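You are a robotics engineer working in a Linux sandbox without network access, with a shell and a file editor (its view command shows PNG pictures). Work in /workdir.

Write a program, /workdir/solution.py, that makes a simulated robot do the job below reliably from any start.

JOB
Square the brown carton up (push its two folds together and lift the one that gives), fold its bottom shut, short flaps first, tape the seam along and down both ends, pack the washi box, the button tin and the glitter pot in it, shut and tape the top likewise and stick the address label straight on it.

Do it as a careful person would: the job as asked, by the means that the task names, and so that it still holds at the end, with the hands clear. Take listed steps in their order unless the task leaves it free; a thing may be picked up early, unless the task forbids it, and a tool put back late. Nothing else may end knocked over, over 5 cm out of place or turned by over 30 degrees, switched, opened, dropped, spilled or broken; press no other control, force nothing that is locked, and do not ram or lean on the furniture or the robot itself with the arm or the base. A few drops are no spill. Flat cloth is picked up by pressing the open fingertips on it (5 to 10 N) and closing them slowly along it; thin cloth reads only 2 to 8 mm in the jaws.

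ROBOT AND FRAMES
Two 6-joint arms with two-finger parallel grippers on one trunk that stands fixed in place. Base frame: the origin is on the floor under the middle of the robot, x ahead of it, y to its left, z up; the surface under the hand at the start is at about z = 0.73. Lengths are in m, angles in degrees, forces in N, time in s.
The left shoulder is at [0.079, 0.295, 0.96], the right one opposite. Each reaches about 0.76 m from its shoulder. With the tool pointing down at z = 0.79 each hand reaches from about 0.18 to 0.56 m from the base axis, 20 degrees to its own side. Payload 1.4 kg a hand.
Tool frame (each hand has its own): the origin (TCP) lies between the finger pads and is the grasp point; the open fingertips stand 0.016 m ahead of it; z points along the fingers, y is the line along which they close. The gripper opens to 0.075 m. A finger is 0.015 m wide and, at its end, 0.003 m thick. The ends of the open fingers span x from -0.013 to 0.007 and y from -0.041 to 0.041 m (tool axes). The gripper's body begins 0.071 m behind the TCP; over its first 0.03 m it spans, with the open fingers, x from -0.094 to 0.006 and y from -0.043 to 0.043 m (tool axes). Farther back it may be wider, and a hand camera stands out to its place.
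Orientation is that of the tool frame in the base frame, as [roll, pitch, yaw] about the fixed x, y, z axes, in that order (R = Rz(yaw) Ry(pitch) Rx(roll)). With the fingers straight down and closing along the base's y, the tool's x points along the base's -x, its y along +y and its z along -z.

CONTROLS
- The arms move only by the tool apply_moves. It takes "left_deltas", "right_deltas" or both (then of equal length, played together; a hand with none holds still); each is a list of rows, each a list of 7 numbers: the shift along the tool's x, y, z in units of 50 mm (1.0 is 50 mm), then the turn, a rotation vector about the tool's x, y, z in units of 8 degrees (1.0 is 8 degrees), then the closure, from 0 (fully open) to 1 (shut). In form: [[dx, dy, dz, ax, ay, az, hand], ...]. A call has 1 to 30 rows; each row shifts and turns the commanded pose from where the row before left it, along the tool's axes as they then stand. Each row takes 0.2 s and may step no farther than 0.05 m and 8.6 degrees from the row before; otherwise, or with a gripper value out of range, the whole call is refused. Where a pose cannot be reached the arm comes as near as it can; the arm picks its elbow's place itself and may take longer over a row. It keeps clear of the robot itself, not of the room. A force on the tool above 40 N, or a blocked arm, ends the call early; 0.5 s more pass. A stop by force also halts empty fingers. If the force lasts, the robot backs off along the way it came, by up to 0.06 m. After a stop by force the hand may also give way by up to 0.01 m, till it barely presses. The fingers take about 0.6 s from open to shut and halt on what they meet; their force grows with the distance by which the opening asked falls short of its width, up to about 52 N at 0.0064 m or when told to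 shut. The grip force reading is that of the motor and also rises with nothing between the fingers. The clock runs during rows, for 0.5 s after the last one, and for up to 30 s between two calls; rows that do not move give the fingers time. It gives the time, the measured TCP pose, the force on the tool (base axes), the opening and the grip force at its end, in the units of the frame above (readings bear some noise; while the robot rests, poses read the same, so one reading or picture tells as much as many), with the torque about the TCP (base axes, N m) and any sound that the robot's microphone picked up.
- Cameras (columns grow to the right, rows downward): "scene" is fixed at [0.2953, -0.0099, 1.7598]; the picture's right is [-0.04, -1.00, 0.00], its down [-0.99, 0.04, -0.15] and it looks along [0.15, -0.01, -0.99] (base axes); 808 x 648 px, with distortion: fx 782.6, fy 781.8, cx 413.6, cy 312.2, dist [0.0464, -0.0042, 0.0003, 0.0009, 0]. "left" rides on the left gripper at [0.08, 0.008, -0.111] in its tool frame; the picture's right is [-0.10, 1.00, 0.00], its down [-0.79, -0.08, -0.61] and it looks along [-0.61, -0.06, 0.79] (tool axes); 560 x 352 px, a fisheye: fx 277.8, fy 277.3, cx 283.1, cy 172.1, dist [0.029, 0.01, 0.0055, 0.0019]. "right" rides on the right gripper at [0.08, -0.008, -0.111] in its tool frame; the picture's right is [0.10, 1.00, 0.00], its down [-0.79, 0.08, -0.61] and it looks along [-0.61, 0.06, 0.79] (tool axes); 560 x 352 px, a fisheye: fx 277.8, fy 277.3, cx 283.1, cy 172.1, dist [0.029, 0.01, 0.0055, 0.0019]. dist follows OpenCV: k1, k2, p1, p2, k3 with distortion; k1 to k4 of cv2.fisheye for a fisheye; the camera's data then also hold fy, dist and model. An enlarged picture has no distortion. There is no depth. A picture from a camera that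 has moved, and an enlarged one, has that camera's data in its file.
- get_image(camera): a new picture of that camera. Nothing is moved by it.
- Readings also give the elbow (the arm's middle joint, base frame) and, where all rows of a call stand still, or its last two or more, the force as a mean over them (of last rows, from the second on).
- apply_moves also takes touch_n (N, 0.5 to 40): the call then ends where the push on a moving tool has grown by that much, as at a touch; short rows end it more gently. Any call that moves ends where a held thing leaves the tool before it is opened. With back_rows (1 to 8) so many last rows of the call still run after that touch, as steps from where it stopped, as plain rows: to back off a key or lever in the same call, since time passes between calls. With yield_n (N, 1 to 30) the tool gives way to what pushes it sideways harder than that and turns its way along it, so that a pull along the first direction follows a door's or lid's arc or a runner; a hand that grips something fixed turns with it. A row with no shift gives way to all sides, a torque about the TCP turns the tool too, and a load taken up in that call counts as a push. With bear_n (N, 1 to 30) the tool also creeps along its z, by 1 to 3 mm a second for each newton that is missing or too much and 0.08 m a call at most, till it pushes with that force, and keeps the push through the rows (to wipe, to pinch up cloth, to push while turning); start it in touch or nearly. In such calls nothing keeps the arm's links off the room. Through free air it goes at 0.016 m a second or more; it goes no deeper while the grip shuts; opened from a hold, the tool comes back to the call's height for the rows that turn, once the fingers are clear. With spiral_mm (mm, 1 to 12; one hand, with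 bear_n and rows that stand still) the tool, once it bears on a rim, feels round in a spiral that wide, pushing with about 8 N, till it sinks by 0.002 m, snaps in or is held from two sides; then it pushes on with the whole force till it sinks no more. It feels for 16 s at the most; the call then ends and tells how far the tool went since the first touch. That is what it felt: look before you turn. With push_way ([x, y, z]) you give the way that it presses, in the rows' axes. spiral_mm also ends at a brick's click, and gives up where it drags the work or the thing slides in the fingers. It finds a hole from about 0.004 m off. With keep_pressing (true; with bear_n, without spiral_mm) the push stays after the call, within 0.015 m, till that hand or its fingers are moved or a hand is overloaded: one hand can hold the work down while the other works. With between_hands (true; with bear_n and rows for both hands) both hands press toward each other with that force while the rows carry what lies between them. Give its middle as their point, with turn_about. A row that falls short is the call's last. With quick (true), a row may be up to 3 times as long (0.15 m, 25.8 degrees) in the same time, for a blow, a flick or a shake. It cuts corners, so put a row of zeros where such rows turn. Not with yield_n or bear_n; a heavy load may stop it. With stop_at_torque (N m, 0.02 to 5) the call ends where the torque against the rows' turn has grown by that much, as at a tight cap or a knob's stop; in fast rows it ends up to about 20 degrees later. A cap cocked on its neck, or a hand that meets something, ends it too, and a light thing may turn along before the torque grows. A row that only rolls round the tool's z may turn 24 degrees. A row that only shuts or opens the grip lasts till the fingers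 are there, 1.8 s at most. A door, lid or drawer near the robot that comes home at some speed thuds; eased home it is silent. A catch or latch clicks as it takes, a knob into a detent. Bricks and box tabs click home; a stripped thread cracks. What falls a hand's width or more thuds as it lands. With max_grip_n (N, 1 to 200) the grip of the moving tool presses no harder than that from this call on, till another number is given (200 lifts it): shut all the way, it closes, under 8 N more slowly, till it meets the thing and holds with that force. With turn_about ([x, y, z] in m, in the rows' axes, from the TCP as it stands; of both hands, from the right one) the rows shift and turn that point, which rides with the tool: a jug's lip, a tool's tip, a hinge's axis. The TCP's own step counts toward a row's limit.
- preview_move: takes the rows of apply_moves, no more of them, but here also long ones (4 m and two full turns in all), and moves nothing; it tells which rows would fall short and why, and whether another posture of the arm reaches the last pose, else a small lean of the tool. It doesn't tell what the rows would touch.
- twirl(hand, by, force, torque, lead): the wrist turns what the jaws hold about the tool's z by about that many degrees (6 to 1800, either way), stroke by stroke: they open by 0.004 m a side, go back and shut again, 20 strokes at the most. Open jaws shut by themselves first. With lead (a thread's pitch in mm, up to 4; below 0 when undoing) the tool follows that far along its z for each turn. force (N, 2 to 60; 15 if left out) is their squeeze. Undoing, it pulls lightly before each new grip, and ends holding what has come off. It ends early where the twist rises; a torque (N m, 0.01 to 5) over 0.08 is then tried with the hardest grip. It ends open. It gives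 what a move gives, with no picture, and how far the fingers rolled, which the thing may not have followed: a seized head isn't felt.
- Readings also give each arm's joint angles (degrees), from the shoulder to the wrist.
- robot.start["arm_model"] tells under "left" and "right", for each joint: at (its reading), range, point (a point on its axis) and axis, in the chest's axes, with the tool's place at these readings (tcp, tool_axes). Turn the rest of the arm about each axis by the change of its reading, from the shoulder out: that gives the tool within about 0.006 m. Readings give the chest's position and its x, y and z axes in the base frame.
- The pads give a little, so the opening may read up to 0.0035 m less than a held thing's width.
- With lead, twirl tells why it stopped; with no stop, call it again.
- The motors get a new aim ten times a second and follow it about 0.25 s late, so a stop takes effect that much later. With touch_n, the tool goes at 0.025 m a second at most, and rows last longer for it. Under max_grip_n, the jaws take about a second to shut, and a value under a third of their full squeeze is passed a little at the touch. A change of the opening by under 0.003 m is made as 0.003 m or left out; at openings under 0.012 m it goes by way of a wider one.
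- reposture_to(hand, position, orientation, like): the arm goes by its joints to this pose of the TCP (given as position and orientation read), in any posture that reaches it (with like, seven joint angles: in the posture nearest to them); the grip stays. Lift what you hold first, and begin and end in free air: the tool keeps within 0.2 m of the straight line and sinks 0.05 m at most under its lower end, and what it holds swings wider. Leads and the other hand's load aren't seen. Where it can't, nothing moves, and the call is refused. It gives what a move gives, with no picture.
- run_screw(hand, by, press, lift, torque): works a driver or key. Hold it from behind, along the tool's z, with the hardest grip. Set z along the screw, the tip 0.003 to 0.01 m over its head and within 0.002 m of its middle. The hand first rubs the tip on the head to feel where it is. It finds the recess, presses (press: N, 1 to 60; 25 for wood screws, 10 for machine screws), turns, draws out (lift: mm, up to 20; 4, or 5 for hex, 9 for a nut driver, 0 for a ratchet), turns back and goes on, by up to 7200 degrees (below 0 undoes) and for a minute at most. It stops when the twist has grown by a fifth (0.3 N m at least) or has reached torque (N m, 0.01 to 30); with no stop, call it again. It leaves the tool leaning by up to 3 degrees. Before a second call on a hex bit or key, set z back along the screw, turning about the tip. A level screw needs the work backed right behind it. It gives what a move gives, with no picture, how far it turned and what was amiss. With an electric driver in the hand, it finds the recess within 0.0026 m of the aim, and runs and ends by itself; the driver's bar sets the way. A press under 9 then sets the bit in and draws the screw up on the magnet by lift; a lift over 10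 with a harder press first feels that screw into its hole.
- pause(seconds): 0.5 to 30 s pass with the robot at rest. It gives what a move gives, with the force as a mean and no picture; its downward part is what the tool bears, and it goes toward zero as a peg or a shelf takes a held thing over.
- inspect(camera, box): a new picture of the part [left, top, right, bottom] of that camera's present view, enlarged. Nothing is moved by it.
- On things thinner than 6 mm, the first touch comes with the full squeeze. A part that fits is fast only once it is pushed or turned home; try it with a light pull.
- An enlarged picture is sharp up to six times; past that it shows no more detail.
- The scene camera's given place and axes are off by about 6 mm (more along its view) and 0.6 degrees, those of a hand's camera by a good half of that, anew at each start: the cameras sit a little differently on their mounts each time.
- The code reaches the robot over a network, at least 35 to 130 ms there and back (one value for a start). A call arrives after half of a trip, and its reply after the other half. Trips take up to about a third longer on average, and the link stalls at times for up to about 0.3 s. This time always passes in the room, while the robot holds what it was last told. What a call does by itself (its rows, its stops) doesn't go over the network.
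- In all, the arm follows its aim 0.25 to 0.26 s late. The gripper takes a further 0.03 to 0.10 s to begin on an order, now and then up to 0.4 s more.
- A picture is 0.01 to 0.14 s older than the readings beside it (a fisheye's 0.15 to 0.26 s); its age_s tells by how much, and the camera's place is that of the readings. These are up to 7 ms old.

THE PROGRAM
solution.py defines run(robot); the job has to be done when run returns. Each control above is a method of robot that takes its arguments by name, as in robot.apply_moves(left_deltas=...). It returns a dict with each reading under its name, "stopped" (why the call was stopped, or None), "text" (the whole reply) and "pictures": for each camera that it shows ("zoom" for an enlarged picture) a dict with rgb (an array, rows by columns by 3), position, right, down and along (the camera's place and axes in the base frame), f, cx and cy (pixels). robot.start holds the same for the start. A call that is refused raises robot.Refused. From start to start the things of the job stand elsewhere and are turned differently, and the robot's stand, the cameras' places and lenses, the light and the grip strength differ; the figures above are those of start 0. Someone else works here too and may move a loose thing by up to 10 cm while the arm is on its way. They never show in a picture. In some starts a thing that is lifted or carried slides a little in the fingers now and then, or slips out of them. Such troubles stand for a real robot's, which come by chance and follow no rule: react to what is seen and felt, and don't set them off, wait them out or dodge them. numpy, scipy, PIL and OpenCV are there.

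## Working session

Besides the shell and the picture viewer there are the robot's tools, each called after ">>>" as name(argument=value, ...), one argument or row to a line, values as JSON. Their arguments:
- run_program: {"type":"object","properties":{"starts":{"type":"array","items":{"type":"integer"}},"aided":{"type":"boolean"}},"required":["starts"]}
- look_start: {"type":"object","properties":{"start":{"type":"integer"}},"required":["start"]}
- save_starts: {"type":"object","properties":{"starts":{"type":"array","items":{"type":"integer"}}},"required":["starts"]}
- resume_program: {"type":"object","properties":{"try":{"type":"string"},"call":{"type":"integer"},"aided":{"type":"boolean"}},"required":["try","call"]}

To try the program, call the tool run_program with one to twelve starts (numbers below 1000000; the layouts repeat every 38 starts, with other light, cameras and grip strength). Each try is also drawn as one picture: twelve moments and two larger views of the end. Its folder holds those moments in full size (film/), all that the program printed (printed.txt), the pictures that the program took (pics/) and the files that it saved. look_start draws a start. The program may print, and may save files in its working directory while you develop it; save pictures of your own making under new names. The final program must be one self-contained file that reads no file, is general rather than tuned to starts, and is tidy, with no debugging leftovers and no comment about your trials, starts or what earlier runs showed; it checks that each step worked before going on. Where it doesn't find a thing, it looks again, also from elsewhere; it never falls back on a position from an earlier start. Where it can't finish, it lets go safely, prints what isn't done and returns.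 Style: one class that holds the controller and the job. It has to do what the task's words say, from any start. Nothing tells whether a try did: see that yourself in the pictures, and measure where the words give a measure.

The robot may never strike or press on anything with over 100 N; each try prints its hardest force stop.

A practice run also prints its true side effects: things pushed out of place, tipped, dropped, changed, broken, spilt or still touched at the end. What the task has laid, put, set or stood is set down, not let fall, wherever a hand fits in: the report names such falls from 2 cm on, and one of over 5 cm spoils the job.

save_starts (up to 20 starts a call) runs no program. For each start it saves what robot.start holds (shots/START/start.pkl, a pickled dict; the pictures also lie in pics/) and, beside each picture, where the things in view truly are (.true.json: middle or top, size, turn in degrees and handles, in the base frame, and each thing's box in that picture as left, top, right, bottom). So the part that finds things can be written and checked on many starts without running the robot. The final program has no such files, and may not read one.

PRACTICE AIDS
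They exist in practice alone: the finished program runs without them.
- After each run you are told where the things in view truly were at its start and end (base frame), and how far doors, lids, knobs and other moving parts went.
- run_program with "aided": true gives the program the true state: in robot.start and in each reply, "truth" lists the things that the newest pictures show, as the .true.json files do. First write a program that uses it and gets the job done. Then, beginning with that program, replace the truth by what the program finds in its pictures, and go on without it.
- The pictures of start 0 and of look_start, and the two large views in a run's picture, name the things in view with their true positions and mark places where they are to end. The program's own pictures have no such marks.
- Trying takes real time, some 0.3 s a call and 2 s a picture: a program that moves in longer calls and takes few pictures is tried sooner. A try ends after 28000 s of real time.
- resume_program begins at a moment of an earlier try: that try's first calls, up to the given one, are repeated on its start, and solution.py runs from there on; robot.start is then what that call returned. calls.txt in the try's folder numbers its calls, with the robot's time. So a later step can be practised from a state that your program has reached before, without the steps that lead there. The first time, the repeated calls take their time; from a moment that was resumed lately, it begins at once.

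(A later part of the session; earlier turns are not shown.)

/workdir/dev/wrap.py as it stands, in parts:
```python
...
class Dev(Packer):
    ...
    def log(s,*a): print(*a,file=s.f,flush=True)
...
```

```bash
cd /workdir && dev/fl 136_start213 155 186 B; echo; dev/fl 136_start186 140 190 B | grep -E "pair|flap|urge|carton"; echo;  dev/fl 136_start193 140 180 B | grep -E "pair|flap|urge|carton"
```

```text
carton B [479 -210] 86 86 [86 90 2 -2] err [-6 0] 0.7
156 pair:sw l e[2 0 -2] F[-5 4 -4] m4 r e[2 -3 1] F[-6 3 -2]
157 pair:mo l e[-4 1 1] F[0 1 1] r e[-4 1 -1] F[6 -3 0]
158 pair:tr l e[1 -1 -2] F[1 -1 1] r e[3 -1 -1] F[2 -1 0]
159 pair:th l e[0 12 2] F[-6 13 7] r e[8 -11 1] F[4 -9 4] | 100,86,14,38 485,-22,901 175
160 pair:th l e[2 16 -3] F[-6 14 4] r e[9 -14 5] F[-2 -9 11] | 100,90,1,90 488,-241,901 178
161 urge:mo l e[1 15 -3] F[-5 17 5] r e[9 -12 5] F[0 -14 15] | 100,90,1,90 488,-24,901 178
163 pair:th l e[0 2 -10] F[0 0 -1] r e[11 -4 2] F[-5 2 -3] | 100,89,1,53 488,-244,901 178
164 park:sw l e[3 -3 4] F[1 1 2] r e[7 2 1] F[-1 -3 2]
carton B [482 -243] 88 87 [88 90 54 2] err [-6 1] 0.0
166 lide:sw l e[-3 5 -3] F[-6 4 -2] r e[3 -3 1] F[-5 4 -3]
167 lide:mo l e[-4 1 1] F[-4 3 0] r e[3 1 7] F[0 0 2]
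168 lide:tr l e[0 0 0] F[-1 0 1] r e[-1 1 -1] F[2 -1 0]
169 lide:mo l e[5 6 -2] F[-7 10 1] r e[-1 -9 -9] F[5 -7 0]
170 lide:th l e[1 0 -7] F[7 -5 0] r e[1 -2 -5] F[-5 3 0] | 100,89,1,53 474,-211,901 175
171 lide:mo l e[7 -5 2] F[-8 5 -3] r e[2 -3 -8] F[-1 2 -1]
172 park:sw l e[2 -3 4] F[2 0 2] r e[2 1 -2] F[0 -3 2]
carton B [467 -210] 85 87 [90 90 56 2] err [-7 1] -0.3
174 lone:sw l e[2 0 -1] F[-4 2 -2] m3 r e[5 -2 1] F[-4 2 -3]
175 lone:mo l e[-6 3 -6] F[9 -6 2] r e[-2 -2 3] F[0 1 1]
176 lone:tr l e[1 -1 3] F[-3 3 -2] r e[3 -1 -2] F[2 -2 1]
177 lone:th l e[0 12 -6] F[-2 7 -1] r e[3 -5 -5] F[3 -5 1] | 100,89,5,53 474,-215,901 175
178 urge:mo l e[4 6 5] F[-2 8 0] r e[4 -6 -6] F[-2 -6 0] | 100,89,5,53 476,-219,907 173
179 lone:th l e[7 10 9] F[-4 17 6] r e[3 -14 -9] F[-2 -8 -1] | 100,89,13,53 477,-229,9 172
180 urge:mo l e[6 11 4] F[3 13 7] r e[3 -12 -8] F[-3 -11 -4] | 100,89,13,53 477,-229,9 172
181 lone:th l e[2 14 14] F[3 18 21] r e[3 -17 -8] F[-4 -16 0] | 100,89,2,53 475,-239,9 173
182 urge:mo l e[1 12 12] F[-1 23 24] r e[2 -17 -7] F[-6 -18 0] | 100,89,2,53 475,-24,9 173
184 lone:th l e[5 -3 -2] F[1 0 -2] m4 r e[7 -3 -2] F[-4 3 -2] | 100,89,2,53 473,-253,919 175
185 park:sw l e[2 -5 4] F[0 -2 2] r e[6 1 0] F[0 -2 3] | 100,89,2,53 457,-243,901 139
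carton B [454 -239] 49 88 [90 90 48 4] err [-4 4] -0.1

carton B [451 -143] 43 88 [90 82 0 -2] err [-1 -3] 1.3
carton B [459 -155] 88 87 [90 82 2 -2] err [-4 -6] 1.0
150 pair:sw l e[3 1 2] F[-7 3 -3] r e[6 -2 2] F[-5 3 -2]
151 pair:mo l e[-3 2 -2] F[6 -2 1] r e[-2 -1 -1] F[6 -2 0]
152 pair:tr l e[2 0 -1] F[6 -4 1] r e[1 -2 -1] F[6 -2 1]
153 pair:th l e[6 9 8] F[-5 13 8] r e[2 -6 0] F[2 -8 3] | 97,90,41,16 461,-159,901 -3
154 pair:th l e[4 6 19] F[-4 18 20] r e[3 -14 7] F[-2 -15 20] | 97,92,90,3 46,-187,9 -4
155 urge:mo l e[2 6 17] F[0 18 27] r e[3 -12 7] F[-4 -20 21]
157 pair:th l e[10 -4 6] F[-6 4 -3] r e[9 -3 0] F[-3 0 -2] | 97,90,53,3 463,-185,901 -3
carton B [462 -195] 88 89 [68 86 62 -2] err [-2 -9] 0.8
carton B [450 -151] 85 89 [68 86 66 0] err [-3 -6] 1.0
172 urge:mo l e[5 4 -1] F[-6 9 0] r e[1 -4 -3] F[3 -4 -1] | 97,90,53,6 45,-155,901 -5
174 urge:mo l e[-1 14 -5] F[-2 15 2] r e[2 -9 -4] F[4 -10 1] | 97,90,53,5 448,-163,901 -4
176 urge:mo l e[-5 4 14] F[-4 21 26] r e[2 -22 -8] F[-1 -19 0] | 97,90,53,3 446,-183,898 -4
carton B [430 -207] 88 89 [90 86 52 2] err [-3 -4] 0.9
carton B [448 -151] 84 92 [68 90 58 0] err [-5 -5] 0.3

carton B [466 -202] 44 88 [90 82 -2 -2] err [3 -3] -0.3
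carton B [480 -210] 88 92 [90 82 0 0] err [-5 -4] 0.1
150 pair:sw l e[0 1 2] F[-7 5 -2] m4 r e[0 -1 1] F[-4 3 -2] m2
151 pair:mo l e[-6 3 2] F[1 0 2] r e[-6 2 -1] F[6 -3 1]
152 pair:tr l e[1 -1 0] F[-7 5 -2] r e[2 -1 -1] F[-1 1 -2]
153 pair:th l e[1 14 -6] F[4 4 7] r e[4 -7 0] F[3 -7 4] | 98,86,41,10 482,-222,901 1
154 pair:th l e[2 17 -10] F[8 4 5] r e[8 -12 5] F[0 -9 12] | 98,90,90,2 482,-241,901 3
155 urge:mo l e[2 17 -9] F[-6 17 -5] r e[8 -10 4] F[-4 -9 10] | 98,90,90,2 482,-24,901 3
157 pair:th l e[5 -1 -4] F[-1 2 -2] r e[10 -4 1] F[-5 2 -2] | 98,86,53,1 482,-223,901 3
carton B [485 -224] -88 88 [86 90 2 52] err [3 -1] -0.6
164 urge:mo l e[1 5 -6] F[5 0 1] m2 r e[5 -7 -5] F[6 -5 0] | 98,86,52,7 488,-234,901 1
166 urge:mo l e[-5 13 -7] F[2 9 2] m4 r e[8 -14 -6] F[2 -10 -1] | 98,86,52,3 491,-246,904 3
168 urge:mo l e[-5 14 -6] F[0 14 -1] r e[11 -14 -4] F[0 -14 0] | 98,86,52,1 492,-252,903 4
carton B [466 -284] -88 88 [86 88 2 52] err [3 -1] -0.6
carton B [468 -204] 84 88 [88 86 52 2] err [3 -1] -0.6
```

```bash
cd /workdir && cat src/10_geo.py; ls runs/136_start213/pics | tr '\n' ' '
```

```text
"""Squares up, closes, packs, tapes and labels a carton with two arms."""
from collections import namedtuple
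from itertools import product

import cv2
import numpy as np
from scipy import ndimage, optimize
from scipy.spatial.transform import Rotation

X, Y, Z = np.eye(3)
DOWN = np.diag([-1.0, 1.0, -1.0])
HANDS = ('left', 'right')
SIDE = {'left': 1, 'right': -1}
BASE = {hand: np.array([0.06, 0.3 * SIDE[hand], 0.96]) for hand in HANDS}
OPEN, SHUT = 0.0, 1.0
JOINT_RANGE = np.array([[-148, 173], [-88, 118], [2, 175], [-88, 88], [2, 178], [-118, 118]])
STIFFNESS = np.array([300, 300, 300, 25, 14, 12])
FINGERTIP, SPAN = 0.016, 0.075

TABLE = 0.73
HALF_LENGTH, HALF_WIDTH, WALL, FLAP, CARD = 0.1134, 0.0833, 0.096, 0.08, 0.0035
HEADING = 15
ROLLER, ROLLER_RADIUS = np.array([0.231, -0.034, 0.0]), 0.012
GUN_GRIP, GUN_MIDDLE, GUN_WEIGHT = np.array([0.035, 0.0, -0.007]), np.array([0.11, 0.012, 0.0]), 4.9
MAT, FLOOR = TABLE + 0.006, TABLE + 0.008
GOODS = {'washi box': (0.1, 0.046, 0.028), 'button tin': (0.052, 0.052, 0.032), 'glitter pot': (0.042, 0.042, 0.05)}
SLOTS = {'washi box': (-0.032, -0.032, 0), 'button tin': (-0.028, 0.064, -20), 'glitter pot': (0.03, -0.006, 0)}
PUSH_DEPTH, FORK = 0.014, 0.04
HANDLE_WIDTH, HANDLE_END = 0.022, 0.065
LABEL_HEIGHT, LABEL_OFFSET = TABLE + 0.081, 0.036
LABEL = 0.076, 0.114, 0
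GUN_ROLL, ROLL_RADIUS = np.array([0.126, 0.027, 0.0]), 0.0535
# How the tape gun may rest: its roll and pitch, and the height of its handle.
STANCES = {'flat': (0, 0, 0.029), 'flipped': (180, -3, 0.022), 'on its nose': (90, -7, 0.018), 'on its roll': (-90, -20, 0.032)}
GUN_OUTLINE = np.array([ROLLER] + [(x, y, z) for z in (-0.03, 0.03) for x, y in (
    (-0.062, 0), (0.1, 0.078), (0.15, 0.078), (0.245, -0.03), (0.235, -0.047))])
GUN_PLATE = np.array([(x, y, -0.027) for x, y in ((0.048, -0.015), (0.048, 0.04), (0.155, 0.044), (0.241, -0.027), (0.232, -0.037))])
FINGERS = np.array([(x, side * y, z) for side in (1, -1) for x, y, z in (
    (0.007, 0.003, 0.016), (-0.006, 0.003, 0.016), (0.01, 0.009, -0.015), (0.012, 0.016, -0.05), (-0.066, 0.008, -0.05))])
LYING, UPENDED, UPRIGHT = TABLE, TABLE + 0.177, TABLE + 0.097


def unit(vector):
    return np.asarray(vector, float) / np.linalg.norm(vector)


def sin(degrees):
    return np.sin(np.radians(degrees))


def cos(degrees):
    return np.cos(np.radians(degrees))


def wrap(degrees, period=360):
    return (degrees + period / 2) % period - period / 2


def flat(vector):
    return vector * np.array([1, 1, 0])


def bearing(vector):
    return np.degrees(np.arctan2(vector[1], vector[0]))


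def turn(axis, degrees):
    x, y, z = unit(axis)
    cross = np.array([[0, -z, y], [z, 0, -x], [-y, x, 0]])
    return np.eye(3) + sin(degrees) * cross + (1 - cos(degrees)) * cross @ cross


def turn_vector(axes):
    return Rotation.from_matrix(axes).as_rotvec(degrees=True)


def axes_from(z, x):
    z = unit(z)
    x = unit(x - z * (x @ z))
    return np.column_stack([x, np.cross(z, x), z])


def tip(point, axes):
    """The tool pose that puts the fingertips at a point."""
    return np.asarray(point, float) - FINGERTIP * axes[:, 2], axes


def leaning(hand, sideways, forward, yaw=0):
    """Tool axes with the fingers down, tilted toward the other hand and away from the robot."""
    return turn(Z, yaw) @ turn(X, -SIDE[hand] * sideways) @ turn(Y, -forward) @ DOWN


def slanting(hand, slope, forward, yaw):
    """Tool axes with the fingers sloping down toward the other hand, closing level, the camera on top."""
    return turn(Z, yaw) @ turn(Y, -forward) @ turn(X, -SIDE[hand] * (90 - slope)) @ turn(Z, -90 * -SIDE[hand]) @ DOWN


def joints(hand, position, axes):
    """Joint angles for a tool pose, and the arm's stretch (over 1: out of reach)."""
    mirror = -SIDE[hand]
    wrist = position - axes @ [0.044, 0, 0.1664] - BASE[hand]
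    heading = bearing(wrist)
    local = turn(Z, -heading) @ axes
    pitch, yaw = np.arctan2(-local[2, 2], local[0, 2]), np.arcsin(np.clip(local[1, 2], -1, 1))
    out = np.hypot(*wrist[:2]) - 0.02 - 0.074 * np.cos(pitch)
    up = wrist[2] + 0.074 * np.sin(pitch)
    upper, fore, span = 0.264, 0.25224, np.hypot(out, up)
    shoulder = np.arctan2(out, up) - np.arccos(np.clip((upper**2 + span**2 - fore**2) / (2 * upper * span), -1, 1))
    elbow = np.pi + 0.24018 - np.arccos(np.clip((upper**2 + fore**2 - span**2) / (2 * upper * fore), -1, 1))
    back = np.array([np.sin(pitch), 0, np.cos(pitch)]) @ local
    roll = np.arctan2(back[1], -back[0])
    rest = np.degrees([shoulder, elbow, pitch - shoulder - elbow + np.pi / 2, np.pi / 2 - mirror * yaw, mirror * roll])
    return np.r_[mirror * heading, rest], span / (upper + fore)


def tool_pose(hand, angles):
    """The tool pose for joint angles."""
    mirror = -SIDE[hand]
    heading, shoulder, elbow, bend, yaw, roll = angles
    forearm = shoulder + elbow - 13.761
    arm = turn(Z, mirror * heading)
    link = arm @ turn(Y, shoulder + elbow + bend - 90)
    axes = link @ turn(Z, mirror * (90 - yaw)) @ axes_from(X, -Z) @ turn(Z, mirror * roll)
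    wrist = arm @ (0.02 * X + 0.264 * turn(Y, shoulder) @ Z + 0.25224 * turn(Y, forearm) @ Z) + 0.074 * link @ X
    return wrist + BASE[hand] + axes @ [0.044, 0, 0.1664], axes


def margin(hand, position, axes):
    """How far a pose lies inside the arm's reach, in about degrees."""
    angles, stretch = joints(hand, position, axes)
    return min((angles - JOINT_RANGE[:, 0]).min(), (JOINT_RANGE[:, 1] - angles).min(), (1 - stretch) * 500)


def pressing(hand, point, roll):
    """The steepest pose in which the fingertips reach down on a point."""
    poses = [tip(point, leaning(hand, 0, lean, bearing(point - BASE[hand])) @ turn(Z, roll)) for lean in range(10, 66, 5)]
    return next((pose for pose in poses if min(margin(hand, pose[0] + up * Z, pose[1]) for up in (-0.01, 0.04)) > 5), poses[-1])


NUDGES = [turn(axis, by) for axis in (X, Y, Z, X + Y, X - Y, X + Z, X - Z, Y + Z, Y - Z) for by in (2, -2)]


def eased(hand, position, axes, pivot):
    """The pose, tilted about a point of the tool as far as is needed to reach it, or else one near it."""
    point = position + axes @ pivot
    for _ in range(30):
        if margin(hand, point - axes @ pivot, axes) >= 2:
            break
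        axes = max((nudge @ axes for nudge in NUDGES), key=lambda a: margin(hand, point - a @ pivot, a))
    position = point - axes @ pivot
    if margin(hand, position, axes) > 0:
        return position, axes
    return tool_pose(hand, np.clip(joints(hand, position, axes)[0], JOINT_RANGE[:, 0] + [2, 2, 22, 2, 2, 2], JOINT_RANGE[:, 1] - 2))


def pushing(hand, position, axes, forces):
    """The aim at which the soft arm, at this pose, exerts the forces, each given with its point on the tool."""
    angles = joints(hand, position, axes)[0]
    poses = [tool_pose(hand, angles + step) for step in np.vstack([np.zeros(6), np.eye(6)])]
    torque = np.zeros(6)
    for point, force in forces:
        places = np.array([p + a @ point for p, a in poses])
        torque += np.degrees(places[1:] - places[0]) @ force
    if not torque.any():
        return position, axes
    return tool_pose(hand, np.clip(angles + np.degrees(torque / STIFFNESS), *(JOINT_RANGE + [1, -1]).T))


# An upright box: the middle of its top, its turn, and its length, width and height.
Block = namedtuple('Block', 'top yaw size')

# The resting tape gun: the middle of its handle, its turn, and its stance.
Gun = namedtuple('Gun', 'handle yaw stance')

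# How the label is pinched: from how far round its side, with what slope across and tilt along it, and the camera's side.
Pinch = namedtuple('Pinch', 'hand side slope tilt flip')

# The open hand as balls in the tool's axes: x, y, z and radius. The first eight are the fingers.
HAND_BALLS = np.array([(x, side * y, z, radius) for x, y, z, radius in (
    (-0.003, 0.038, 0.012, 0.007), (0, 0.038, -0.02, 0.008), (-0.025, 0.038, -0.012, 0.008), (-0.05, 0.038, -0.036, 0.008),
    (-0.08, 0.036, -0.064, 0.01), (-0.08, 0.03, -0.088, 0.016), (-0.008, 0.03, -0.088, 0.016), (-0.044, 0.01, -0.125, 0.04),
    (-0.044, 0.01, -0.17, 0.04), (0.04, 0, -0.122, 0.01), (0.088, 0.005, -0.12, 0.02)) for side in (1, -1)])


def distance(points, block):
    local = (points - block.top) @ turn(Z, block.yaw)
    local[..., :2] = abs(local[..., :2]) - np.array(block.size[:2]) / 2
    return np.linalg.norm(np.maximum(local, 0), axis=-1)


def balls(position, axes, closure=OPEN):
    centres = HAND_BALLS[:, :3].copy()
    centres[:8, 1] *= 1 - 0.9 * closure
    return position + centres @ axes.T


def swept(hand, start, end, count):
    """Poses on the way between two sets of joint angles, raised at the shoulder where the hand would dip."""
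    way = np.linspace(start, end, count + 1)
    lowest = np.array([balls(*tool_pose(hand, angles))[:, 2].min() for angles in way])
    way[:, 1] -= 150 * np.maximum(np.linspace(lowest[0], lowest[-1], count + 1) - lowest, 0)
    return [tool_pose(hand, angles) for angles in way[1:]]


def gap(pose, other):
    """The least gap between two hands."""
    apart = np.linalg.norm(balls(*pose)[:, None] - balls(*other), axis=-1)
    return (apart - HAND_BALLS[:, 3] - HAND_BALLS[:, 3:]).min()


def clearance(position, axes, blocks, closure=OPEN):
    """The least gap between the hand and the blocks or the mat."""
    points, radii = balls(position, axes, closure), HAND_BALLS[:, 3]
    return min((points[:, 2] - MAT - radii)[6:].min(), *((distance(points, block) - radii).min() for block in blocks))


PARKED = {hand: tip(BASE[hand] + 0.08 * Z + radius * turn(Z, heading) @ X, leaning(hand, 0, 35, heading))
          for hand, heading, radius in (('left', -3, 0.22), ('right', -100, 0.3))}
CARRYING_HOLD, TAPING_HOLD = turn(Y, -25) @ DOWN, turn(Y, -20) @ turn(Z, 180) @ DOWN
000_left.json 000_left.png 000_right.json 000_right.png 000_scene.json 000_scene.png 002_scene.json 002_scene.png 003_zoom.json 003_zoom.png 004_zoom.json 004_zoom.png 006_zoom.json 006_zoom.png 009_zoom.json 009_zoom.png 013_zoom.json 013_zoom.png 015_zoom.json 015_zoom.png 018_zoom.json 018_zoom.png 019_zoom.json 019_zoom.png 020_zoom.json 020_zoom.png 021_zoom.json 021_zoom.png 026_right.json 026_right.png 032_right.json 032_right.png 049_right.json 049_right.png 052_zoom.json 052_zoom.png 075_zoom.json 075_zoom.png 142_zoom.json 142_zoom.png 143_zoom.json 143_zoom.png 155_zoom.json 155_zoom.png 167_zoom.json 167_zoom.png 176_zoom.json 176_zoom.png 185_zoom.json 185_zoom.png 197_zoom.json 197_zoom.png 206_zoom.json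 206_zoom.png 221_zoom.json 221_zoom.png 229_zoom.json 229_zoom.png 244_zoom.json 244_zoom.png 258_zoom.json 258_zoom.png 267_zoom.json 267_zoom.png 281_zoom.json 281_zoom.png 290_zoom.json 290_zoom.png 304_zoom.json 304_zoom.png 313_zoom.json 313_zoom.png 327_zoom.json 327_zoom.png 328_zoom.json 328_zoom.png 
```

```bash
cd /workdir && cat > dev/foldstats.py <<'E'
import sys,re,glob,collections
pat=sys.argv[1:];tot=collections.Counter()
for p in pat:
  for f in sorted(glob.glob(f'runs/{p}*/log.txt')):
    prev=None;ops=[];out=[]
    for l in open(f):
        l=re.sub(r'\[ +','[',re.sub(r' +',' ',l)).strip()
        m=re.match(r'(\d+) \d+ (\S+):',l)
        if m:
            o=m.group(2)
            k='pair' if 'pair' in o else 'lone' if 'lone' in o else 'near' if 'near' in o else None
            if k and k not in [x[0] for x in ops]: ops.append((k,m.group(1)))
        c=re.match(r'carton (\w) \[.*?\] (-?\d+) \d+ \[(.*?)\]',l)
        if c:
            fl=list(map(int,c.group(3).split()))
            if ops and prev:
                k,n=ops[0];lev=c.group(1)
                long_=k=='near' or abs(prev[0])>45
                ok=min(fl[2:])>35 if long_ else min(fl[:2])>45
                key=lev+('L' if long_ else 'S')+k;tot[key,ok]+=1
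                out.append(f'{key}{"+" if ok else "-"}@{n}')
            prev=(int(c.group(2)),fl);ops=[]
    if any('-' in o for o in out): print(f[5:-8],' '.join(out))
print(sorted(tot.items()))
E
python3 dev/foldstats.py 12 130 131 133 134 135; echo; python3 dev/foldstats.py 136
```

```text
131_start172 BSpair+@131 BLpair+@157 TSlone-@503 TSlone+@521 TLnear+@534
131_start176 BSpair+@101 BLpair+@127 TLnear-@467 TLnear-@475 TSpair+@535 TLnear+@545
131_start177 BSpair+@125 BLpair+@151 TSpair+@614 TLnear-@624 TLnear+@652
131_start179 BSpair+@143 BLpair+@169 TLnear-@407 TLnear-@424 TLnear-@440 TLnear-@448 TLnear-@456 TLnear-@603 TLnear-@611 TLnear-@627 TLnear-@644 TSpair+@704 TLnear+@714
131_start180 BSpair+@127 BLpair+@153 TLnear-@494 TLnear-@502 TSpair+@562 TLnear+@572
131_start182 BSpair+@127 BLpair+@153 TLnear-@439 TSpair+@513 TLnear+@523
133_start184 BSpair-@133 BSlone-@159 BSlone+@185 BLpair-@214 BLpair-@230 BLpair-@246 BLpair-@262 BLpair-@278 BLpair-@286 BLpair-@294
[(('BLpair', False), 7), (('BLpair', True), 14), (('BSlone', False), 1), (('BSlone', True), 1), (('BSpair', False), 1), (('BSpair', True), 14), (('TLnear', False), 15), (('TLnear', True), 12), (('TSlone', False), 1), (('TSlone', True), 1), (('TSpair', True), 11)]

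136_start175 BSpair+@118 BLpair+@144 TLnear-@433 TLnear-@441 TLnear-@449 TLnear-@457 TLnear-@465 TLnear-@473 TLnear-@481
136_start184 BSpair+@133 BLpair-@159 BLpair-@171 BLpair-@191 BLpair-@203 BLpair+@215
136_start185 BSpair+@126 BLpair+@152 TLnear-@442 TSpair+@502 TLnear+@512
136_start186 BSpair+@124 BLpair-@150 BLlone-@168 BLlone-@189 BLlone-@211 BLlone-@232 BLlone-@253 BLlone-@274
136_start193 BSpair+@124 BLpair-@150 BLlone-@160 BLlone-@181 BLlone-@202 BLlone-@223 BLlone-@244 BLlone-@266
136_start196 BSpair+@122 BLnear-@132 BLlone+@168 BLpair+@219 TSpair-@567 TSpair-@584 TSpair-@601 TSpair-@618 TSpair-@635 TSpair-@652 TSpair-@669
136_start197 BSpair+@164 BLnear+@174 TSpair+@552 TLnear-@562 TLpair+@598
136_start213 BSpair+@130 BLpair-@156 BLlone-@174 BLlone-@195 BLlone-@208 BLlone-@229 BLlone-@250 BLlone-@271
[(('BLlone', False), 18), (('BLlone', True), 1), (('BLnear', False), 1), (('BLnear', True), 1), (('BLpair', False), 7), (('BLpair', True), 8), (('BSpair', True), 12), (('TLnear', False), 9), (('TLnear', True), 5), (('TLpair', True), 1), (('TSpair', False), 7), (('TSpair', True), 6)]
```

```bash
cd /workdir && sed -i "s/'near' if 'near' in o else None/'near' if 'fold_near' in o else None/" dev/foldstats.py; python3 dev/foldstats.py 09 10 11 12 130 131 133 134 135 | tail -12; ls runs | tr '\n' ' ' | cut -c1-1500; echo; dev/fl 133_start184 130 250 B | grep -E "pair|lone|urge|carton"; echo; dev/fl 136_start184 130 225 B | grep -E "pair:th|lone|urge|carton"
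```

```text
131_start172 BSpair+@131 BLpair+@157 TSlone-@503 TSlone+@521 TLnear+@534
131_start177 BSpair+@125 BLpair+@151 TSpair+@614 TLnear-@624 TLnear+@652
133_start184 BSpair-@133 BSlone-@159 BSlone+@185 BLpair-@214 BLpair-@230 BLpair-@246 BLpair-@262 BLpair-@278 BLpair-@286 BLpair-@294
[(('BLpair', False), 7), (('BLpair', True), 14), (('BSlone', False), 1), (('BSlone', True), 1), (('BSpair', False), 1), (('BSpair', True), 14), (('TLnear', False), 1), (('TLnear', True), 12), (('TSlone', False), 1), (('TSlone', True), 2), (('TSpair', True), 11)]
003_start30 004_start30 005_start2 006_start33 007_start33 008_start33 009_start33 010_start15 011_start26 012_start26 013_start26 014_start26 015_start22 016_start22 017_start22 018_start22 019_start22 020_start22 021_start22 022_start22 023_start22 024_start22 025_start22 026_start22 027_start22 028_start22 029_start22 030_start22 031_start22 032_start22 033_start22 034_start22 035_start22 036_start22 037_start22 038_start22 039_start22 040_start22 041_start22 042_start22 043_start22 044_start22 045_start22 046_start22 047_start22 048_start22 049_start22 050_start22 051_start22 052_start22 053_start22 054_start22 055_start22 056_start22 057_start22 058_start22 059_start22 060_start22 061_start22 062_start22 063_start22 064_start22 065_start22 066_start22 067_start22 068_start22 069_start22 070_start22 071_start22 072_start22 073_start22 074_start22 075_start1 075_start13 075_start30 075_start35 075_start37 075_start4 076_start13 076_start5 077_start0 077_start12 077_start13 077_start18 077_start22 077_start5 079_start22 080_start22 081_start0 081_start12 081_start13 081_start18 081_start22 081_start5 082_start0 083_start5 084_start0 085_start0 085_start12 085_start13 085_start18 085_start22 085_start5 086_start1 086_start12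 086_start13 086_start18 086_start31 086_start5 087_start1 087_start12 087_start18 087_start26 087_start31 087_start7 088_start0 088_start1 088_start7 088_start9 089_start0 089_start1 089_start7 089_start9 090_start0 090_start15 090_start9 091_start0 091_

carton B [436 -160] 0 89 [0 0 -2 4] err [6 4] 0.8
133 pair:sw l e[-3 3 0] F[-5 2 -3] r e[1 -4 -1] F[-4 2 -3]
134 pair:mo l e[-5 3 1] F[0 -1 2] r e[-6 1 -3] F[5 -3 0]
135 pair:tr l e[2 -2 0] F[-1 1 1] r e[1 -2 -3] F[1 0 -3]
136 pair:th l e[3 2 0] F[-6 7 0] r e[4 -8 -1] F[5 -6 2] | 37,42,0,1 432,-164,901 -90
137 pair:th l e[34 -37 45] F[-6 5 31] r e[12 10 9] F[2 2 5] | 59,120,0,-1 459,-185,898 -93
138 urge:mo l e[41 -43 60] F[-3 3 12] STOP r e[6 2 2] F[-1 0 2] STOP | 58,131,0,-1 461,-187,899 -93
carton B [467 -196] -3 91 [30 70 0 0] err [2 6] 0.1
carton B [437 -174] 12 89 [30 70 0 0] err [4 5] 0.9
carton B [432 -175] 23 86 [30 70 -2 -2] err [9 3] 2.0
159 lone:sw l e[-3 3 -3] F[-3 1 -2] r e[2 -2 0] F[-7 2 -3]
160 lone:mo l e[-4 2 -1] F[0 1 2] r e[-6 0 1] F[0 -1 2]
161 lone:tr l e[-1 -1 -1] F[-3 3 -2] r e[1 -1 -2] F[1 -1 1]
162 lone:th l e[3 -3 3] F[-4 4 -2] r e[2 1 -3] F[3 -2 -1] | 31,68,-1,-4 422,-164,901 -66
163 urge:mo l e[2 -2 1] F[2 -1 1] r e[2 1 -3] F[6 -2 0]
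164 lone:th l e[-2 1 -1] F[-4 5 0] r e[2 2 -2] F[-2 1 -2] | 37,68,-1,-4 422,-164,901 -66
165 urge:mo l e[1 -1 -1] F[-2 2 0] r e[2 2 -2] F[-2 1 -2] | 31,68,-1,-4 422,-164,901 -66
166 lone:th l e[6 -10 12] F[2 -1 8] r e[3 1 1] F[-5 3 0] | 72,68,-1,-4 413,-146,901 -67
167 urge:mo l e[5 -10 10] F[3 -2 13] r e[2 0 0] F[-6 2 0] | 73,68,-1,-4 412,-147,901 -67
169 lone:th l e[8 -6 3] F[-6 4 -3] r e[8 -1 0] F[-6 2 -3] | 42,68,0,-4 413,-142,901 -66
carton B [418 -140] 24 88 [42 68 0 -2] err [7 4] 1.0
carton B [415 -144] 32 85 [42 70 -2 -4] err [9 4] 2.5
carton B [439 -180] 12 93 [42 68 -2 -4] err [1 7] -0.8
185 lone:sw l e[-3 5 -3] F[-5 3 -2] r e[0 -2 -1] F[-5 3 -2]
186 lone:mo l e[-4 3 2] F[0 0 1] r e[-6 0 2] F[0 -1 2]
187 lone:tr l e[0 0 0] F[1 0 2] r e[2 -2 -1] F[-3 1 2]
188 lone:th l e[3 -3 0] F[-5 4 -3] r e[3 1 -2] F[1 -1 -1] | 42,68,-2,-5 434,-17,901 -78
189 urge:mo l e[3 -2 0] F[-2 2 0] r e[3 1 -2] F[2 -1 -1]
190 lone:th l e[-2 1 -2] F[-6 4 -1] r e[4 0 0] F[-4 2 -1] | 43,68,-2,-5 434,-17,901 -78
191 urge:mo l e[0 0 -1] F[-1 0 1] r e[2 1 0] F[-2 1 1] | 42,68,-2,-5 434,-17,901 -78
192 lone:th l e[5 -8 9] F[0 -1 5] r e[1 1 0] F[-4 2 -1] | 82,68,-2,-5 431,-155,909 -78
193 urge:mo l e[5 -8 7] F[-4 2 7] r e[1 1 -1] F[-3 1 0] | 82,68,-2,-5 431,-155,908 -78
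195 lone:th l e[7 -5 2] F[-7 4 -3] r e[9 -2 -1] F[-5 3 -2] | 48,68,-1,-5 43,-15,901 -78
carton B [433 -147] 12 88 [50 70 -2 -4] err [5 5] 1.1
carton B [426 -168] 52 85 [50 70 -2 -4] err [7 2] 0.0
carton B [452 -180] 84 93 [50 70 0 -2] err [-2 4] 0.6
214 pair:sw l e[-1 4 -2] F[-7 4 -3] r e[0 -1 1] F[-5 3 -3]
215 pair:mo l e[-7 5 -4] F[7 -3 2] r e[-6 1 2] F[2 0 2]
216 pair:tr l e[2 0 -1] F[-1 0 -2] r e[2 0 1] F[1 -1 2]
217 pair:th l e[21 38 12] F[-3 32 22] r e[0 -35 0] F[-8 -28 25] | 48,68,3,5 463,-182,901 -12
218 pair:th l e[10 -5 7] F[-8 2 -3] r e[7 -1 0] F[-4 3 -2] | 48,68,1,0 436,-134,901 -35
carton B [439 -127] 55 89 [50 70 0 2] err [4 8] 0.4
carton B [448 -178] 83 92 [50 70 2 0] err [-2 5] 0.5
230 pair:sw l e[0 6 -2] F[-7 3 -4] r e[0 -3 2] F[-4 3 -3]
231 pair:mo l e[-6 5 -6] F[7 -3 1] r e[-6 1 1] F[3 -2 2]
232 pair:tr l e[1 -1 0] F[6 -2 2] r e[1 -1 0] F[-4 1 -1]
233 pair:th l e[18 35 12] F[-3 31 21] r e[1 -41 -2] F[-7 -27 22] | 48,68,3,5 457,-184,901 -11
234 pair:th l e[9 -3 6] F[-7 4 -4] r e[5 -2 1] F[-5 3 -2] | 48,68,1,0 43,-131,901 -35
carton B [433 -125] 55 89 [50 70 0 2] err [3 7] 0.8
carton B [448 -179] 83 91 [50 70 2 -2] err [-1 4] 0.1
246 pair:sw l e[-1 4 -1] F[-7 3 -3] r e[-1 -2 3] F[-4 3 -1]
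247 pair:mo l e[-6 5 -4] F[5 -3 1] r e[-6 1 2] F[2 -2 1]
248 pair:tr l e[1 -1 0] F[-2 2 -1] r e[1 -2 0] F[1 -1 1]
249 pair:th l e[12 35 11] F[-6 32 22] r e[0 -43 -3] F[-9 -29 21] | 48,68,3,5 453,-187,901 -10
250 pair:th l e[9 -5 4] F[-7 4 -2] r e[8 -3 0] F[-4 1 -3] | 48,68,1,0 429,-136,901 -35

carton B [437 -161] 0 87 [0 2 -2 4] err [8 0] 1.7
136 pair:th l e[3 0 3] F[-5 6 2] r e[5 -3 2] F[4 -6 4] | 36,43,0,0 434,-162,901 -90
137 pair:th l e[9 -18 10] F[0 -2 3] r e[4 9 7] F[0 0 4] | 112,132,-1,-2 436,-165,901 -91
138 urge:mo l e[5 -5 0] F[0 -3 2] r e[2 3 2] F[-2 4 2] | 129,140,-1,-2 433,-164,901 -91
140 pair:th l e[8 -4 2] F[-6 5 -3] r e[8 -3 0] F[-4 1 -2] | 81,85,-1,-2 434,-166,901 -90
carton B [437 -164] 0 87 [82 90 0 0] err [4 3] 0.8
carton B [425 -171] 53 87 [86 90 0 -2] err [4 3] 0.1
carton B [450 -181] 81 91 [68 86 0 0] err [-1 4] 0.2
162 pair:th l e[5 20 15] F[-5 25 18] r e[-2 -12 9] F[-7 -23 24] | 82,85,22,21 452,-181,901 -9
163 pair:th l e[11 43 58] F[-7 10 5] STOP r e[-4 -25 54] F[-6 -7 9] STOP | 84,85,22,28 454,-173,9 -9
carton B [461 -165] 82 89 [90 90 8 10] err [2 5] 0.8
174 pair:th l e[6 19 15] F[-6 24 18] r e[-1 -10 9] F[-8 -23 25] | 82,85,18,24 46,-161,901 -9
175 pair:th l e[10 42 60] F[-8 11 7] STOP r e[-2 -25 54] F[-6 -7 10] STOP | 83,85,20,28 461,-156,9 -9
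carton B [474 -145] 80 88 [90 86 10 10] err [2 3] 1.0
carton B [443 -172] 84 90 [90 90 6 12] err [2 7] 0.7
194 pair:th l e[5 17 16] F[-5 24 19] r e[-1 -11 10] F[-9 -23 25] | 82,85,18,26 442,-169,901 -6
195 pair:th l e[9 38 60] F[-7 9 4] STOP r e[-2 -26 56] F[-6 -6 9] STOP | 84,86,20,31 442,-164,9 -6
carton B [433 -180] 85 90 [90 86 8 12] err [2 5] -0.2
206 pair:th l e[2 19 13] F[-6 27 20] r e[-1 -15 8] F[-7 -24 26] | 82,84,16,24 432,-179,901 -5
207 pair:th l e[5 40 62] F[-4 9 7] STOP r e[-1 -33 57] F[-7 -8 11] STOP | 83,85,18,26 432,-177,901 -5
carton B [430 -185] -84 88 [86 82 12 10] err [4 5] 0.5
218 pair:th l e[1 11 10] F[-8 20 18] r e[4 -14 10] F[-4 -22 26] | 83,85,21,28 428,-187,901 6
219 pair:th l e[6 -2 10] F[-7 10 10] r e[4 1 8] F[2 -8 12] | 90,90,90,72 429,-192,901 6
220 urge:mo l e[5 -1 5] F[-3 7 9] r e[3 3 7] F[-6 -6 11] | 90,90,90,77 429,-19,901 6
222 pair:th l e[9 -7 5] F[-5 5 -4] r e[9 0 -1] F[-1 0 -1] | 87,87,53,46 432,-194,901 7
carton B [434 -188] -83 90 [88 88 46 54] err [3 5] -0.0
```

```bash
cd /workdir && dev/fl 136_start196 120 230 B | grep -E "pair:th|lone:th|near|urge|carton"; echo; dev/fl 136_start196 555 602 T | grep -E "pair|lone|urge|carton"; echo;  dev/fl 136_start197 172 196 B
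```

```text
carton B [459 -156] -3 77 [2 0 0 -2] err [3 -14] 4.4
125 pair:th l e[3 4 11] F[-4 10 7] r e[1 -6 -1] F[4 -6 4] | 30,25,-5,-4 467,-136,901 -93
126 pair:th l e[8 -19 16] F[-3 0 4] r e[2 11 7] F[-1 1 4] | 152,125,-1,-7 464,-161,901 -95
127 urge:mo l e[3 -6 4] F[-5 0 3] r e[0 4 3] F[-2 3 3] | 168,133,-1,-7 464,-161,901 -95
129 pair:th l e[12 -5 10] F[-5 3 -1] r e[6 -2 -2] F[-2 0 -2] | 103,82,-1,-7 466,-148,901 -94
carton B [461 -150] -4 88 [50 82 0 -6] err [-3 -2] 1.1
132 near:sw l e[5 0 0] F[-6 5 -3] r e[3 0 -3] F[-5 0 -3] | 103,82,-1,-7 466,-148,901 -94
133 near:tr l e[1 0 1] F[-3 2 -1] r e[1 2 -1] F[3 0 1]
134 near:mo l e[-3 2 -1] F[4 -4 1] r e[-2 2 4] F[-1 0 5] | 103,120,-1,-7 468,-148,901 -94
135 near:mo l e[-11 -12 17] F[-8 1 8] r e[0 3 4] F[0 1 0] | 103,120,45,-6 473,-156,901 -95
136 near:mo r e[4 3 1] F[-5 1 -1] | 102,92,49,-6 475,-152,902 -94
137 near:sw r e[-4 3 0] F[-7 -1 -3] | 102,92,50,-6 475,-151,902 -94
138 near:mo r e[4 0 -3] F[8 -1 3] | 102,85,51,2 465,-149,901 -99
139 near:mo l e[-32 5 10] F[-7 7 17] r e[10 -4 -1] F[4 -2 -1] | 102,88,60,14 475,-15,9 -110
140 near:mo l e[-33 5 -15] F[-6 2 12] | 102,86,37,17 482,-153,9 -110
141 near:mo l e[-30 5 -16] F[-11 4 12] r e[18 -2 2] F[10 -1 3] | 102,85,36,29 483,-154,9 -111
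142 near:mo l e[-5 21 -24] F[-1 0 4] r e[-17 8 -6] F[0 0 0] | 102,85,30,24 494,-153,901 -118
143 near:mo l e[-4 22 -26] F[0 0 1] r e[-18 5 -6] F[-6 -1 -1] | 102,85,30,24 496,-153,901 -118
144 near:mo l e[-9 21 -28] F[-2 2 0] r e[-10 4 -2] F[-6 -1 3] | 102,84,29,27 502,-154,902 -118
145 near:mo l e[-10 21 -29] F[-2 3 0] r e[-2 2 -1] F[-7 -1 4] | 102,85,28,38 512,-161,905 -117
146 near:mo l e[-11 22 -29] F[0 1 2] r e[-1 2 -1] F[-4 0 8] | 102,86,23,47 518,-166,903 -117
147 near:mo l e[-15 21 -30] F[-6 5 0] r e[-2 1 -2] F[-8 0 11] | 102,87,15,60 528,-171,901 -117
149 near:mo l e[2 -4 3] F[-3 2 0] r e[0 2 -2] F[-2 -1 -2] | 102,85,23,35 511,-162,901 -116
carton B [507 -162] -26 90 [90 86 24 36] err [-4 1] -0.0
carton B [471 -180] -45 90 [90 88 26 32] err [-5 2] 0.1
carton B [472 -165] 85 92 [88 90 76 28] err [-3 7] -1.6
171 lone:th l e[4 -2 5] F[-6 6 -3] r e[4 1 -4] F[3 -1 -1] | 102,85,23,35 476,-164,901 177
172 urge:mo l e[0 2 -2] F[3 -2 2] r e[2 1 -3] F[6 -2 -1] | 102,85,23,35 476,-164,901 176
173 lone:th l e[-1 4 6] F[-5 8 6] r e[3 -1 -4] F[5 -4 0] | 102,86,45,33 478,-169,901 177
174 urge:mo l e[-1 2 6] F[-6 8 7] r e[3 -2 -4] F[-2 -1 -2] | 102,86,47,33 478,-17,901 177
175 lone:th l e[-3 -6 23] F[0 7 22] r e[3 -9 -6] F[-2 -6 0] | 102,90,90,33 477,-181,898 177
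176 urge:mo l e[-4 -4 19] F[-2 7 26] r e[3 -8 -5] F[1 -9 -1] | 102,90,90,33 477,-182,898 177
178 lone:th l e[6 -3 0] F[-2 0 -2] r e[7 -1 -2] F[-5 2 -2] | 102,88,53,33 484,-186,901 178
carton B [478 -184] 88 87 [88 88 70 56] err [-6 3] 0.1
carton B [467 -175] 51 88 [90 88 30 56] err [-4 5] 1.5
carton B [473 -174] 17 89 [90 90 32 54] err [-2 3] 0.9
carton B [474 -173] 17 89 [90 90 32 56] err [-2 4] 1.2
carton B [466 -171] 42 89 [90 88 32 54] err [-5 4] 0.4
carton B [490 -175] 86 88 [88 88 68 56] err [-6 3] -0.3
222 pair:th l e[4 -2 2] F[-4 2 1] r e[0 1 1] F[6 -3 1] | 102,88,53,35 496,-177,901 176
223 pair:th l e[-1 -9 19] F[-6 9 13] r e[2 -2 7] F[-1 -5 6] | 102,90,90,79 495,-192,899 176
224 urge:mo l e[-1 -10 16] F[0 4 20] r e[2 -3 3] F[-4 -4 6] | 102,90,90,82 495,-194,898 176
226 pair:th l e[4 1 -8] F[1 -1 -1] r e[9 0 3] F[-6 0 -2] | 102,89,53,48 5,-188,901 176
carton B [493 -186] 85 88 [88 88 58 56] err [-7 2] -0.8

carton T [464 -177] 10 90 [2 0 4 0] err [-2 -3] -0.0
carton T [462 -180] 12 90 [2 0 2 -2] err [-1 -3] -0.0
567 pair:sw l e[-2 2 -2] F[-4 3 -1] r e[3 2 -5] F[-7 3 -2] m4
568 pair:mo l e[-3 1 0] F[0 1 2] r e[-5 2 -9] F[6 -3 0]
569 pair:tr l e[2 -1 0] F[1 -1 2] r e[2 0 -4] F[2 -1 -1]
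570 pair:th l e[-4 22 -8] F[-6 14 7] r e[16 -23 0] F[4 -16 6] | 2,2,-5,4 463,-174,738 -78
571 pair:th l e[-12 39 20] F[5 -2 -2] STOP r e[32 -42 30] F[-1 -3 -3] STOP | 2,2,-5,4 465,-173,739 -77
carton T [464 -175] 12 90 [2 2 2 -2] err [-2 -2] -0.3
carton T [461 -177] 14 90 [2 2 2 -2] err [-1 -2] 0.4
584 pair:sw l e[-1 4 0] F[-4 3 0] r e[0 -1 0] F[-8 3 -2] m4
585 pair:mo l e[-3 3 1] F[0 0 2] r e[-3 1 2] F[0 0 2]
586 pair:tr l e[1 -1 1] F[-1 2 2] r e[0 0 -1] F[-6 2 -1]
587 pair:th l e[-6 22 -8] F[-7 14 7] r e[13 -23 -4] F[4 -14 8] | 2,2,-5,4 462,-171,738 -76
588 pair:th l e[-14 38 25] F[4 -1 -3] STOP r e[30 -42 30] F[0 -3 -1] STOP | 2,2,-5,4 465,-171,739 -75
carton T [462 -171] 14 90 [6 0 2 -2] err [-2 0] -0.2
carton T [459 -174] 17 90 [2 2 2 -2] err [-2 -2] -0.4
601 pair:sw l e[-2 5 -1] F[-4 2 0] r e[2 -4 1] F[-7 3 -2]
602 pair:mo l e[-3 3 1] F[0 1 2] r e[-3 0 3] F[-2 0 2]

172 park:sw l e[4 -3 1] F[2 0 2] r e[-1 5 -1] F[-1 -3 2]
carton B [460 -210] 4 87 [68 90 0 -2] err [1 -3] -0.1
174 near:sw l e[-6 1 -1] F[-5 6 -4] r e[-3 -1 -2] F[-6 1 -1]
175 near:tr l e[2 -1 1] F[-5 7 -4] m2 r e[0 0 -1] F[-6 2 -2]
176 near:mo l e[3 1 -4] F[5 -5 2] r e[8 1 11] F[-1 1 7] L10 | 103,111,0,0 466,-207,901 -87
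177 near:mo l e[2 -10 12] F[4 -6 8] r e[12 2 10] F[5 0 5] L10 | 105,112,35,2 477,-215,901 -90
178 near:mo r e[2 1 1] F[-5 2 -2] L9 | 91,88,34,0 479,-216,901 -91
179 near:sw r e[-6 3 3] F[2 0 2] | 91,88,34,0 479,-215,901 -91
180 near:mo r e[3 2 3] F[7 0 4] | 91,88,37,10 473,-215,901 -92
181 near:mo l e[-7 -4 2] F[1 -2 12] r e[7 -1 4] F[-5 -1 -1] | 91,90,90,11 464,-215,901 -97
182 near:mo l e[-6 -4 -3] F[-3 5 15] | 91,90,90,10 463,-215,901 -97
183 near:mo l e[0 -2 -3] F[-5 5 19] r e[7 2 0] F[13 1 1] | 91,90,90,25 466,-216,901 -97
184 near:mo l e[1 -2 -3] F[-5 5 18] r e[10 2 4] F[9 1 4] | 91,90,90,40 466,-216,901 -97
185 near:mo l e[4 -1 -2] F[-6 1 14] r e[0 2 2] F[1 0 4] | 91,90,90,55 468,-216,901 -97
186 near:mo l e[8 -2 -2] F[-4 0 13] r e[-12 3 -1] F[-4 0 2] | 91,90,90,71 472,-216,901 -97
187 near:mo l e[8 -2 -2] F[-2 2 16] r e[-6 2 -1] F[1 2 5] | 91,90,90,76 473,-217,901 -97
188 near:mo l e[6 -3 -3] F[-4 6 16] r e[-2 1 -2] F[0 2 5] | 91,90,90,85 473,-217,901 -97
189 near:mo l e[6 -4 -4] F[-3 4 14] r e[0 2 4] F[-4 -1 13] | 91,90,90,90 474,-217,9 -97
191 near:mo l e[9 -4 7] F[-6 5 -2] r e[-5 -1 -3] F[1 0 -1] | 91,88,53,53 468,-212,901 -96
192 park:sw l e[-1 -4 2] F[1 -1 0] r e[1 -2 -2] F[-1 -3 1]
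carton B [469 -211] -6 90 [88 88 54 54] err [2 1] -0.1
194 lide:sw l e[-4 4 -2] F[-6 4 -2] r e[2 -4 -3] F[-5 4 -3]
195 lide:mo l e[-8 2 -1] F[0 1 3] r e[-6 -1 -1] F[0 0 2]
196 lide:tr l e[4 -2 -1] F[-3 1 0] r e[0 -2 -3] F[0 0 1]
```

```bash
cd /workdir && dev/fl 136_start196 540 600 T | grep -v "park\|pair:[sm]"; ls runs/136_start196/pics | tr '\n' ' ' | sed 's/[0-9a-z_]*.json//g' | cut -c1-2000; grep -n " 57[0-9] \|^57[0-9]" runs/136_start196/calls.txt | head -5
```

```text
540 down:tr r e[1 -1 -1] F[-4 0 1]
541 down:mo r e[1 -1 1] F[-1 0 1]
542 down:gr r e[0 -1 -2] F[2 -1 0] | 1,-1,-4,5 445,-332,738 -92
543 down:sh r e[2 -1 -6] F[0 0 -2] | 1,-1,-4,5 446,-332,738 -92
544 t_in:mo r e[6 1 -4] F[0 0 -1]
carton T [443 -334] -1 90 [2 0 4 -2] err [-3 -2] 0.6
548 avel:sw r e[1 3 -6] F[-5 -3 -2]
549 avel:mo r e[-2 3 -3] F[0 0 2]
carton T [442 -334] -2 90 [2 0 4 -2] err [-4 -2] 0.3
554 lide:sw l e[2 6 -3] F[-8 7 0] r e[2 0 -3] F[1 0 0] m3
555 lide:mo l e[-2 3 -2] F[1 0 2] r e[2 2 0] F[-6 5 -1]
556 lide:tr l e[2 -1 0] F[-4 4 2] r e[2 0 -1] F[-5 6 1]
557 lide:mo l e[5 -4 5] F[-7 8 2] r e[-3 -3 -7] F[5 -6 -2] | 1,-1,-4,5 446,-323,738 -92
558 lide:th l e[2 0 -4] F[4 -2 -2] r e[2 -3 -5] F[-4 3 0] | 1,-1,-4,5 466,-174,738 -80
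559 lide:mo l e[8 -4 0] F[-1 -1 -2] r e[4 -2 -9] F[0 0 -2]
carton T [464 -177] 10 90 [2 0 4 0] err [-2 -3] -0.0
562 d_lo:sw l e[0 0 -2] F[-4 3 0] r e[-2 2 -10] F[-6 1 -1]
563 d_lo:th l e[-2 1 1] F[-1 0 0] r e[-3 1 -6] F[0 0 2]
564 d_lo:th l e[4 -4 2] F[-6 6 -2] r e[3 3 -9] F[1 0 -3] | 1,-1,-5,4 463,-177,738 -78
carton T [462 -180] 12 90 [2 0 2 -2] err [-1 -3] -0.0
569 pair:tr l e[2 -1 0] F[1 -1 2] r e[2 0 -4] F[2 -1 -1]
570 pair:th l e[-4 22 -8] F[-6 14 7] r e[16 -23 0] F[4 -16 6] | 2,2,-5,4 463,-174,738 -78
571 pair:th l e[-12 39 20] F[5 -2 -2] STOP r e[32 -42 30] F[-1 -3 -3] STOP | 2,2,-5,4 465,-173,739 -77
trouble folding the short flaps stopped in row 6 (left hand): the forc
572 over:li l e[4 -2 2] F[1 0 -2] r e[5 0 -2] F[0 -1 -2] | 2,2,-5,4 469,-175,738 -77
573 rise:li l e[7 -4 9] F[-5 4 -2] | 1,2,-5,4 466,-173,738 -78
574 rise:li r e[4 1 3] F[-6 1 -2] | 1,1,-5,4 466,-173,738 -78
carton T [464 -175] 12 90 [2 2 2 -2] err [-2 -2] -0.3
579 d_lo:sw l e[-1 5 -2] F[-5 3 -2] r e[-2 -2 0] F[-5 1 -1]
580 d_lo:th l e[-3 2 2] F[0 1 1] r e[-3 0 3] F[0 -1 2]
581 d_lo:th l e[4 -3 1] F[-6 4 -2] r e[3 1 -2] F[0 0 -2] | 1,1,-5,4 462,-175,738 -76
carton T [461 -177] 14 90 [2 2 2 -2] err [-1 -2] 0.4
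586 pair:tr l e[1 -1 1] F[-1 2 2] r e[0 0 -1] F[-6 2 -1]
587 pair:th l e[-6 22 -8] F[-7 14 7] r e[13 -23 -4] F[4 -14 8] | 2,2,-5,4 462,-171,738 -76
588 pair:th l e[-14 38 25] F[4 -1 -3] STOP r e[30 -42 30] F[0 -3 -1] STOP | 2,2,-5,4 465,-171,739 -75
trouble folding the short flaps stopped in row 6 (left hand): the forc
589 over:li l e[4 -3 2] F[1 -1 -2] r e[4 0 0] F[2 -1 -2] | 2,2,-5,4 467,-173,738 -75
590 rise:li l e[5 -4 5] F[-1 0 -1] | 1,2,-5,4 464,-171,738 -76
591 rise:li r e[5 0 5] F[-7 2 -2] | 1,1,-5,4 464,-171,738 -76
carton T [462 -171] 14 90 [6 0 2 -2] err [-2 0] -0.2
596 d_lo:sw l e[-2 5 0] F[-6 4 -2] r e[-1 -5 -2] F[-5 1 -1]
597 d_lo:th l e[-5 3 1] F[0 0 1] r e[-4 0 2] F[0 1 1]
598 d_lo:th l e[4 -1 -3] F[1 -1 -3] r e[3 2 -2] F[0 0 -2] | 0,1,-5,4 461,-172,738 -73
carton T [459 -174] 17 90 [2 2 2 -2] err [-2 -2] -0.4
 000_left.png  000_right.png  000_scene.png  002_scene.png  003_zoom.png  004_zoom.png  005_zoom.png  007_zoom.png  010_zoom.png  014_zoom.png  016_zoom.png  019_zoom.png  020_zoom.png  021_zoom.png  022_zoom.png  027_right.png  033_right.png  050_right.png  053_zoom.png  075_zoom.png  076_zoom.png  132_zoom.png  133_zoom.png  146_zoom.png  158_zoom.png  181_zoom.png  190_zoom.png  199_zoom.png  214_zoom.png  223_zoom.png  232_zoom.png  236_right.png  238_zoom.png  247_zoom.png  256_zoom.png  267_zoom.png  276_zoom.png  284_zoom.png  292_zoom.png  296_right.png  331_zoom.png  335_right.png  344_zoom.png  352_zoom.png  361_zoom.png  365_right.png  367_zoom.png  373_zoom.png  378_right.png  411_zoom.png  415_right.png  418_zoom.png  428_zoom.png  429_zoom.png  430_zoom.png  431_zoom.png  432_zoom.png  433_zoom.png  439_right.png  453_zoom.png  457_right.png  475_zoom.png  476_zoom.png  480_right.png  482_zoom.png  483_zoom.png  484_zoom.png  485_zoom.png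  491_right.png  495_zoom.png  500_right.png  515_zoom.png  519_right.png  522_zoom.png  526_right.png  544_zoom.png  545_zoom.png  549_right.png  551_zoom.png  552_zoom.png  553_zoom.png  557_left.png  572_zoom.png  576_right.png  579_zoom.png  583_right.png  601_zoom.png  602_zoom.png  606_right.png  608_zoom.png  616_zoom.png  622_zoom.png  634_zoom.png  639_zoom.png  652_zoom.png  657_zoom.png  669_zoom.png  674_zoom.png  687_zoom.png  692_zoom.png  704_zoom.png  710_zoom.png  722_zoom.png  727_zoom.png  739_zoom.png 
570:570 1114.7 s apply_moves
571:571 1116.4 s apply_moves
572:572 1117.4 s apply_moves
573:573 1118.8 s apply_moves
574:574 1119.9 s apply_moves
```

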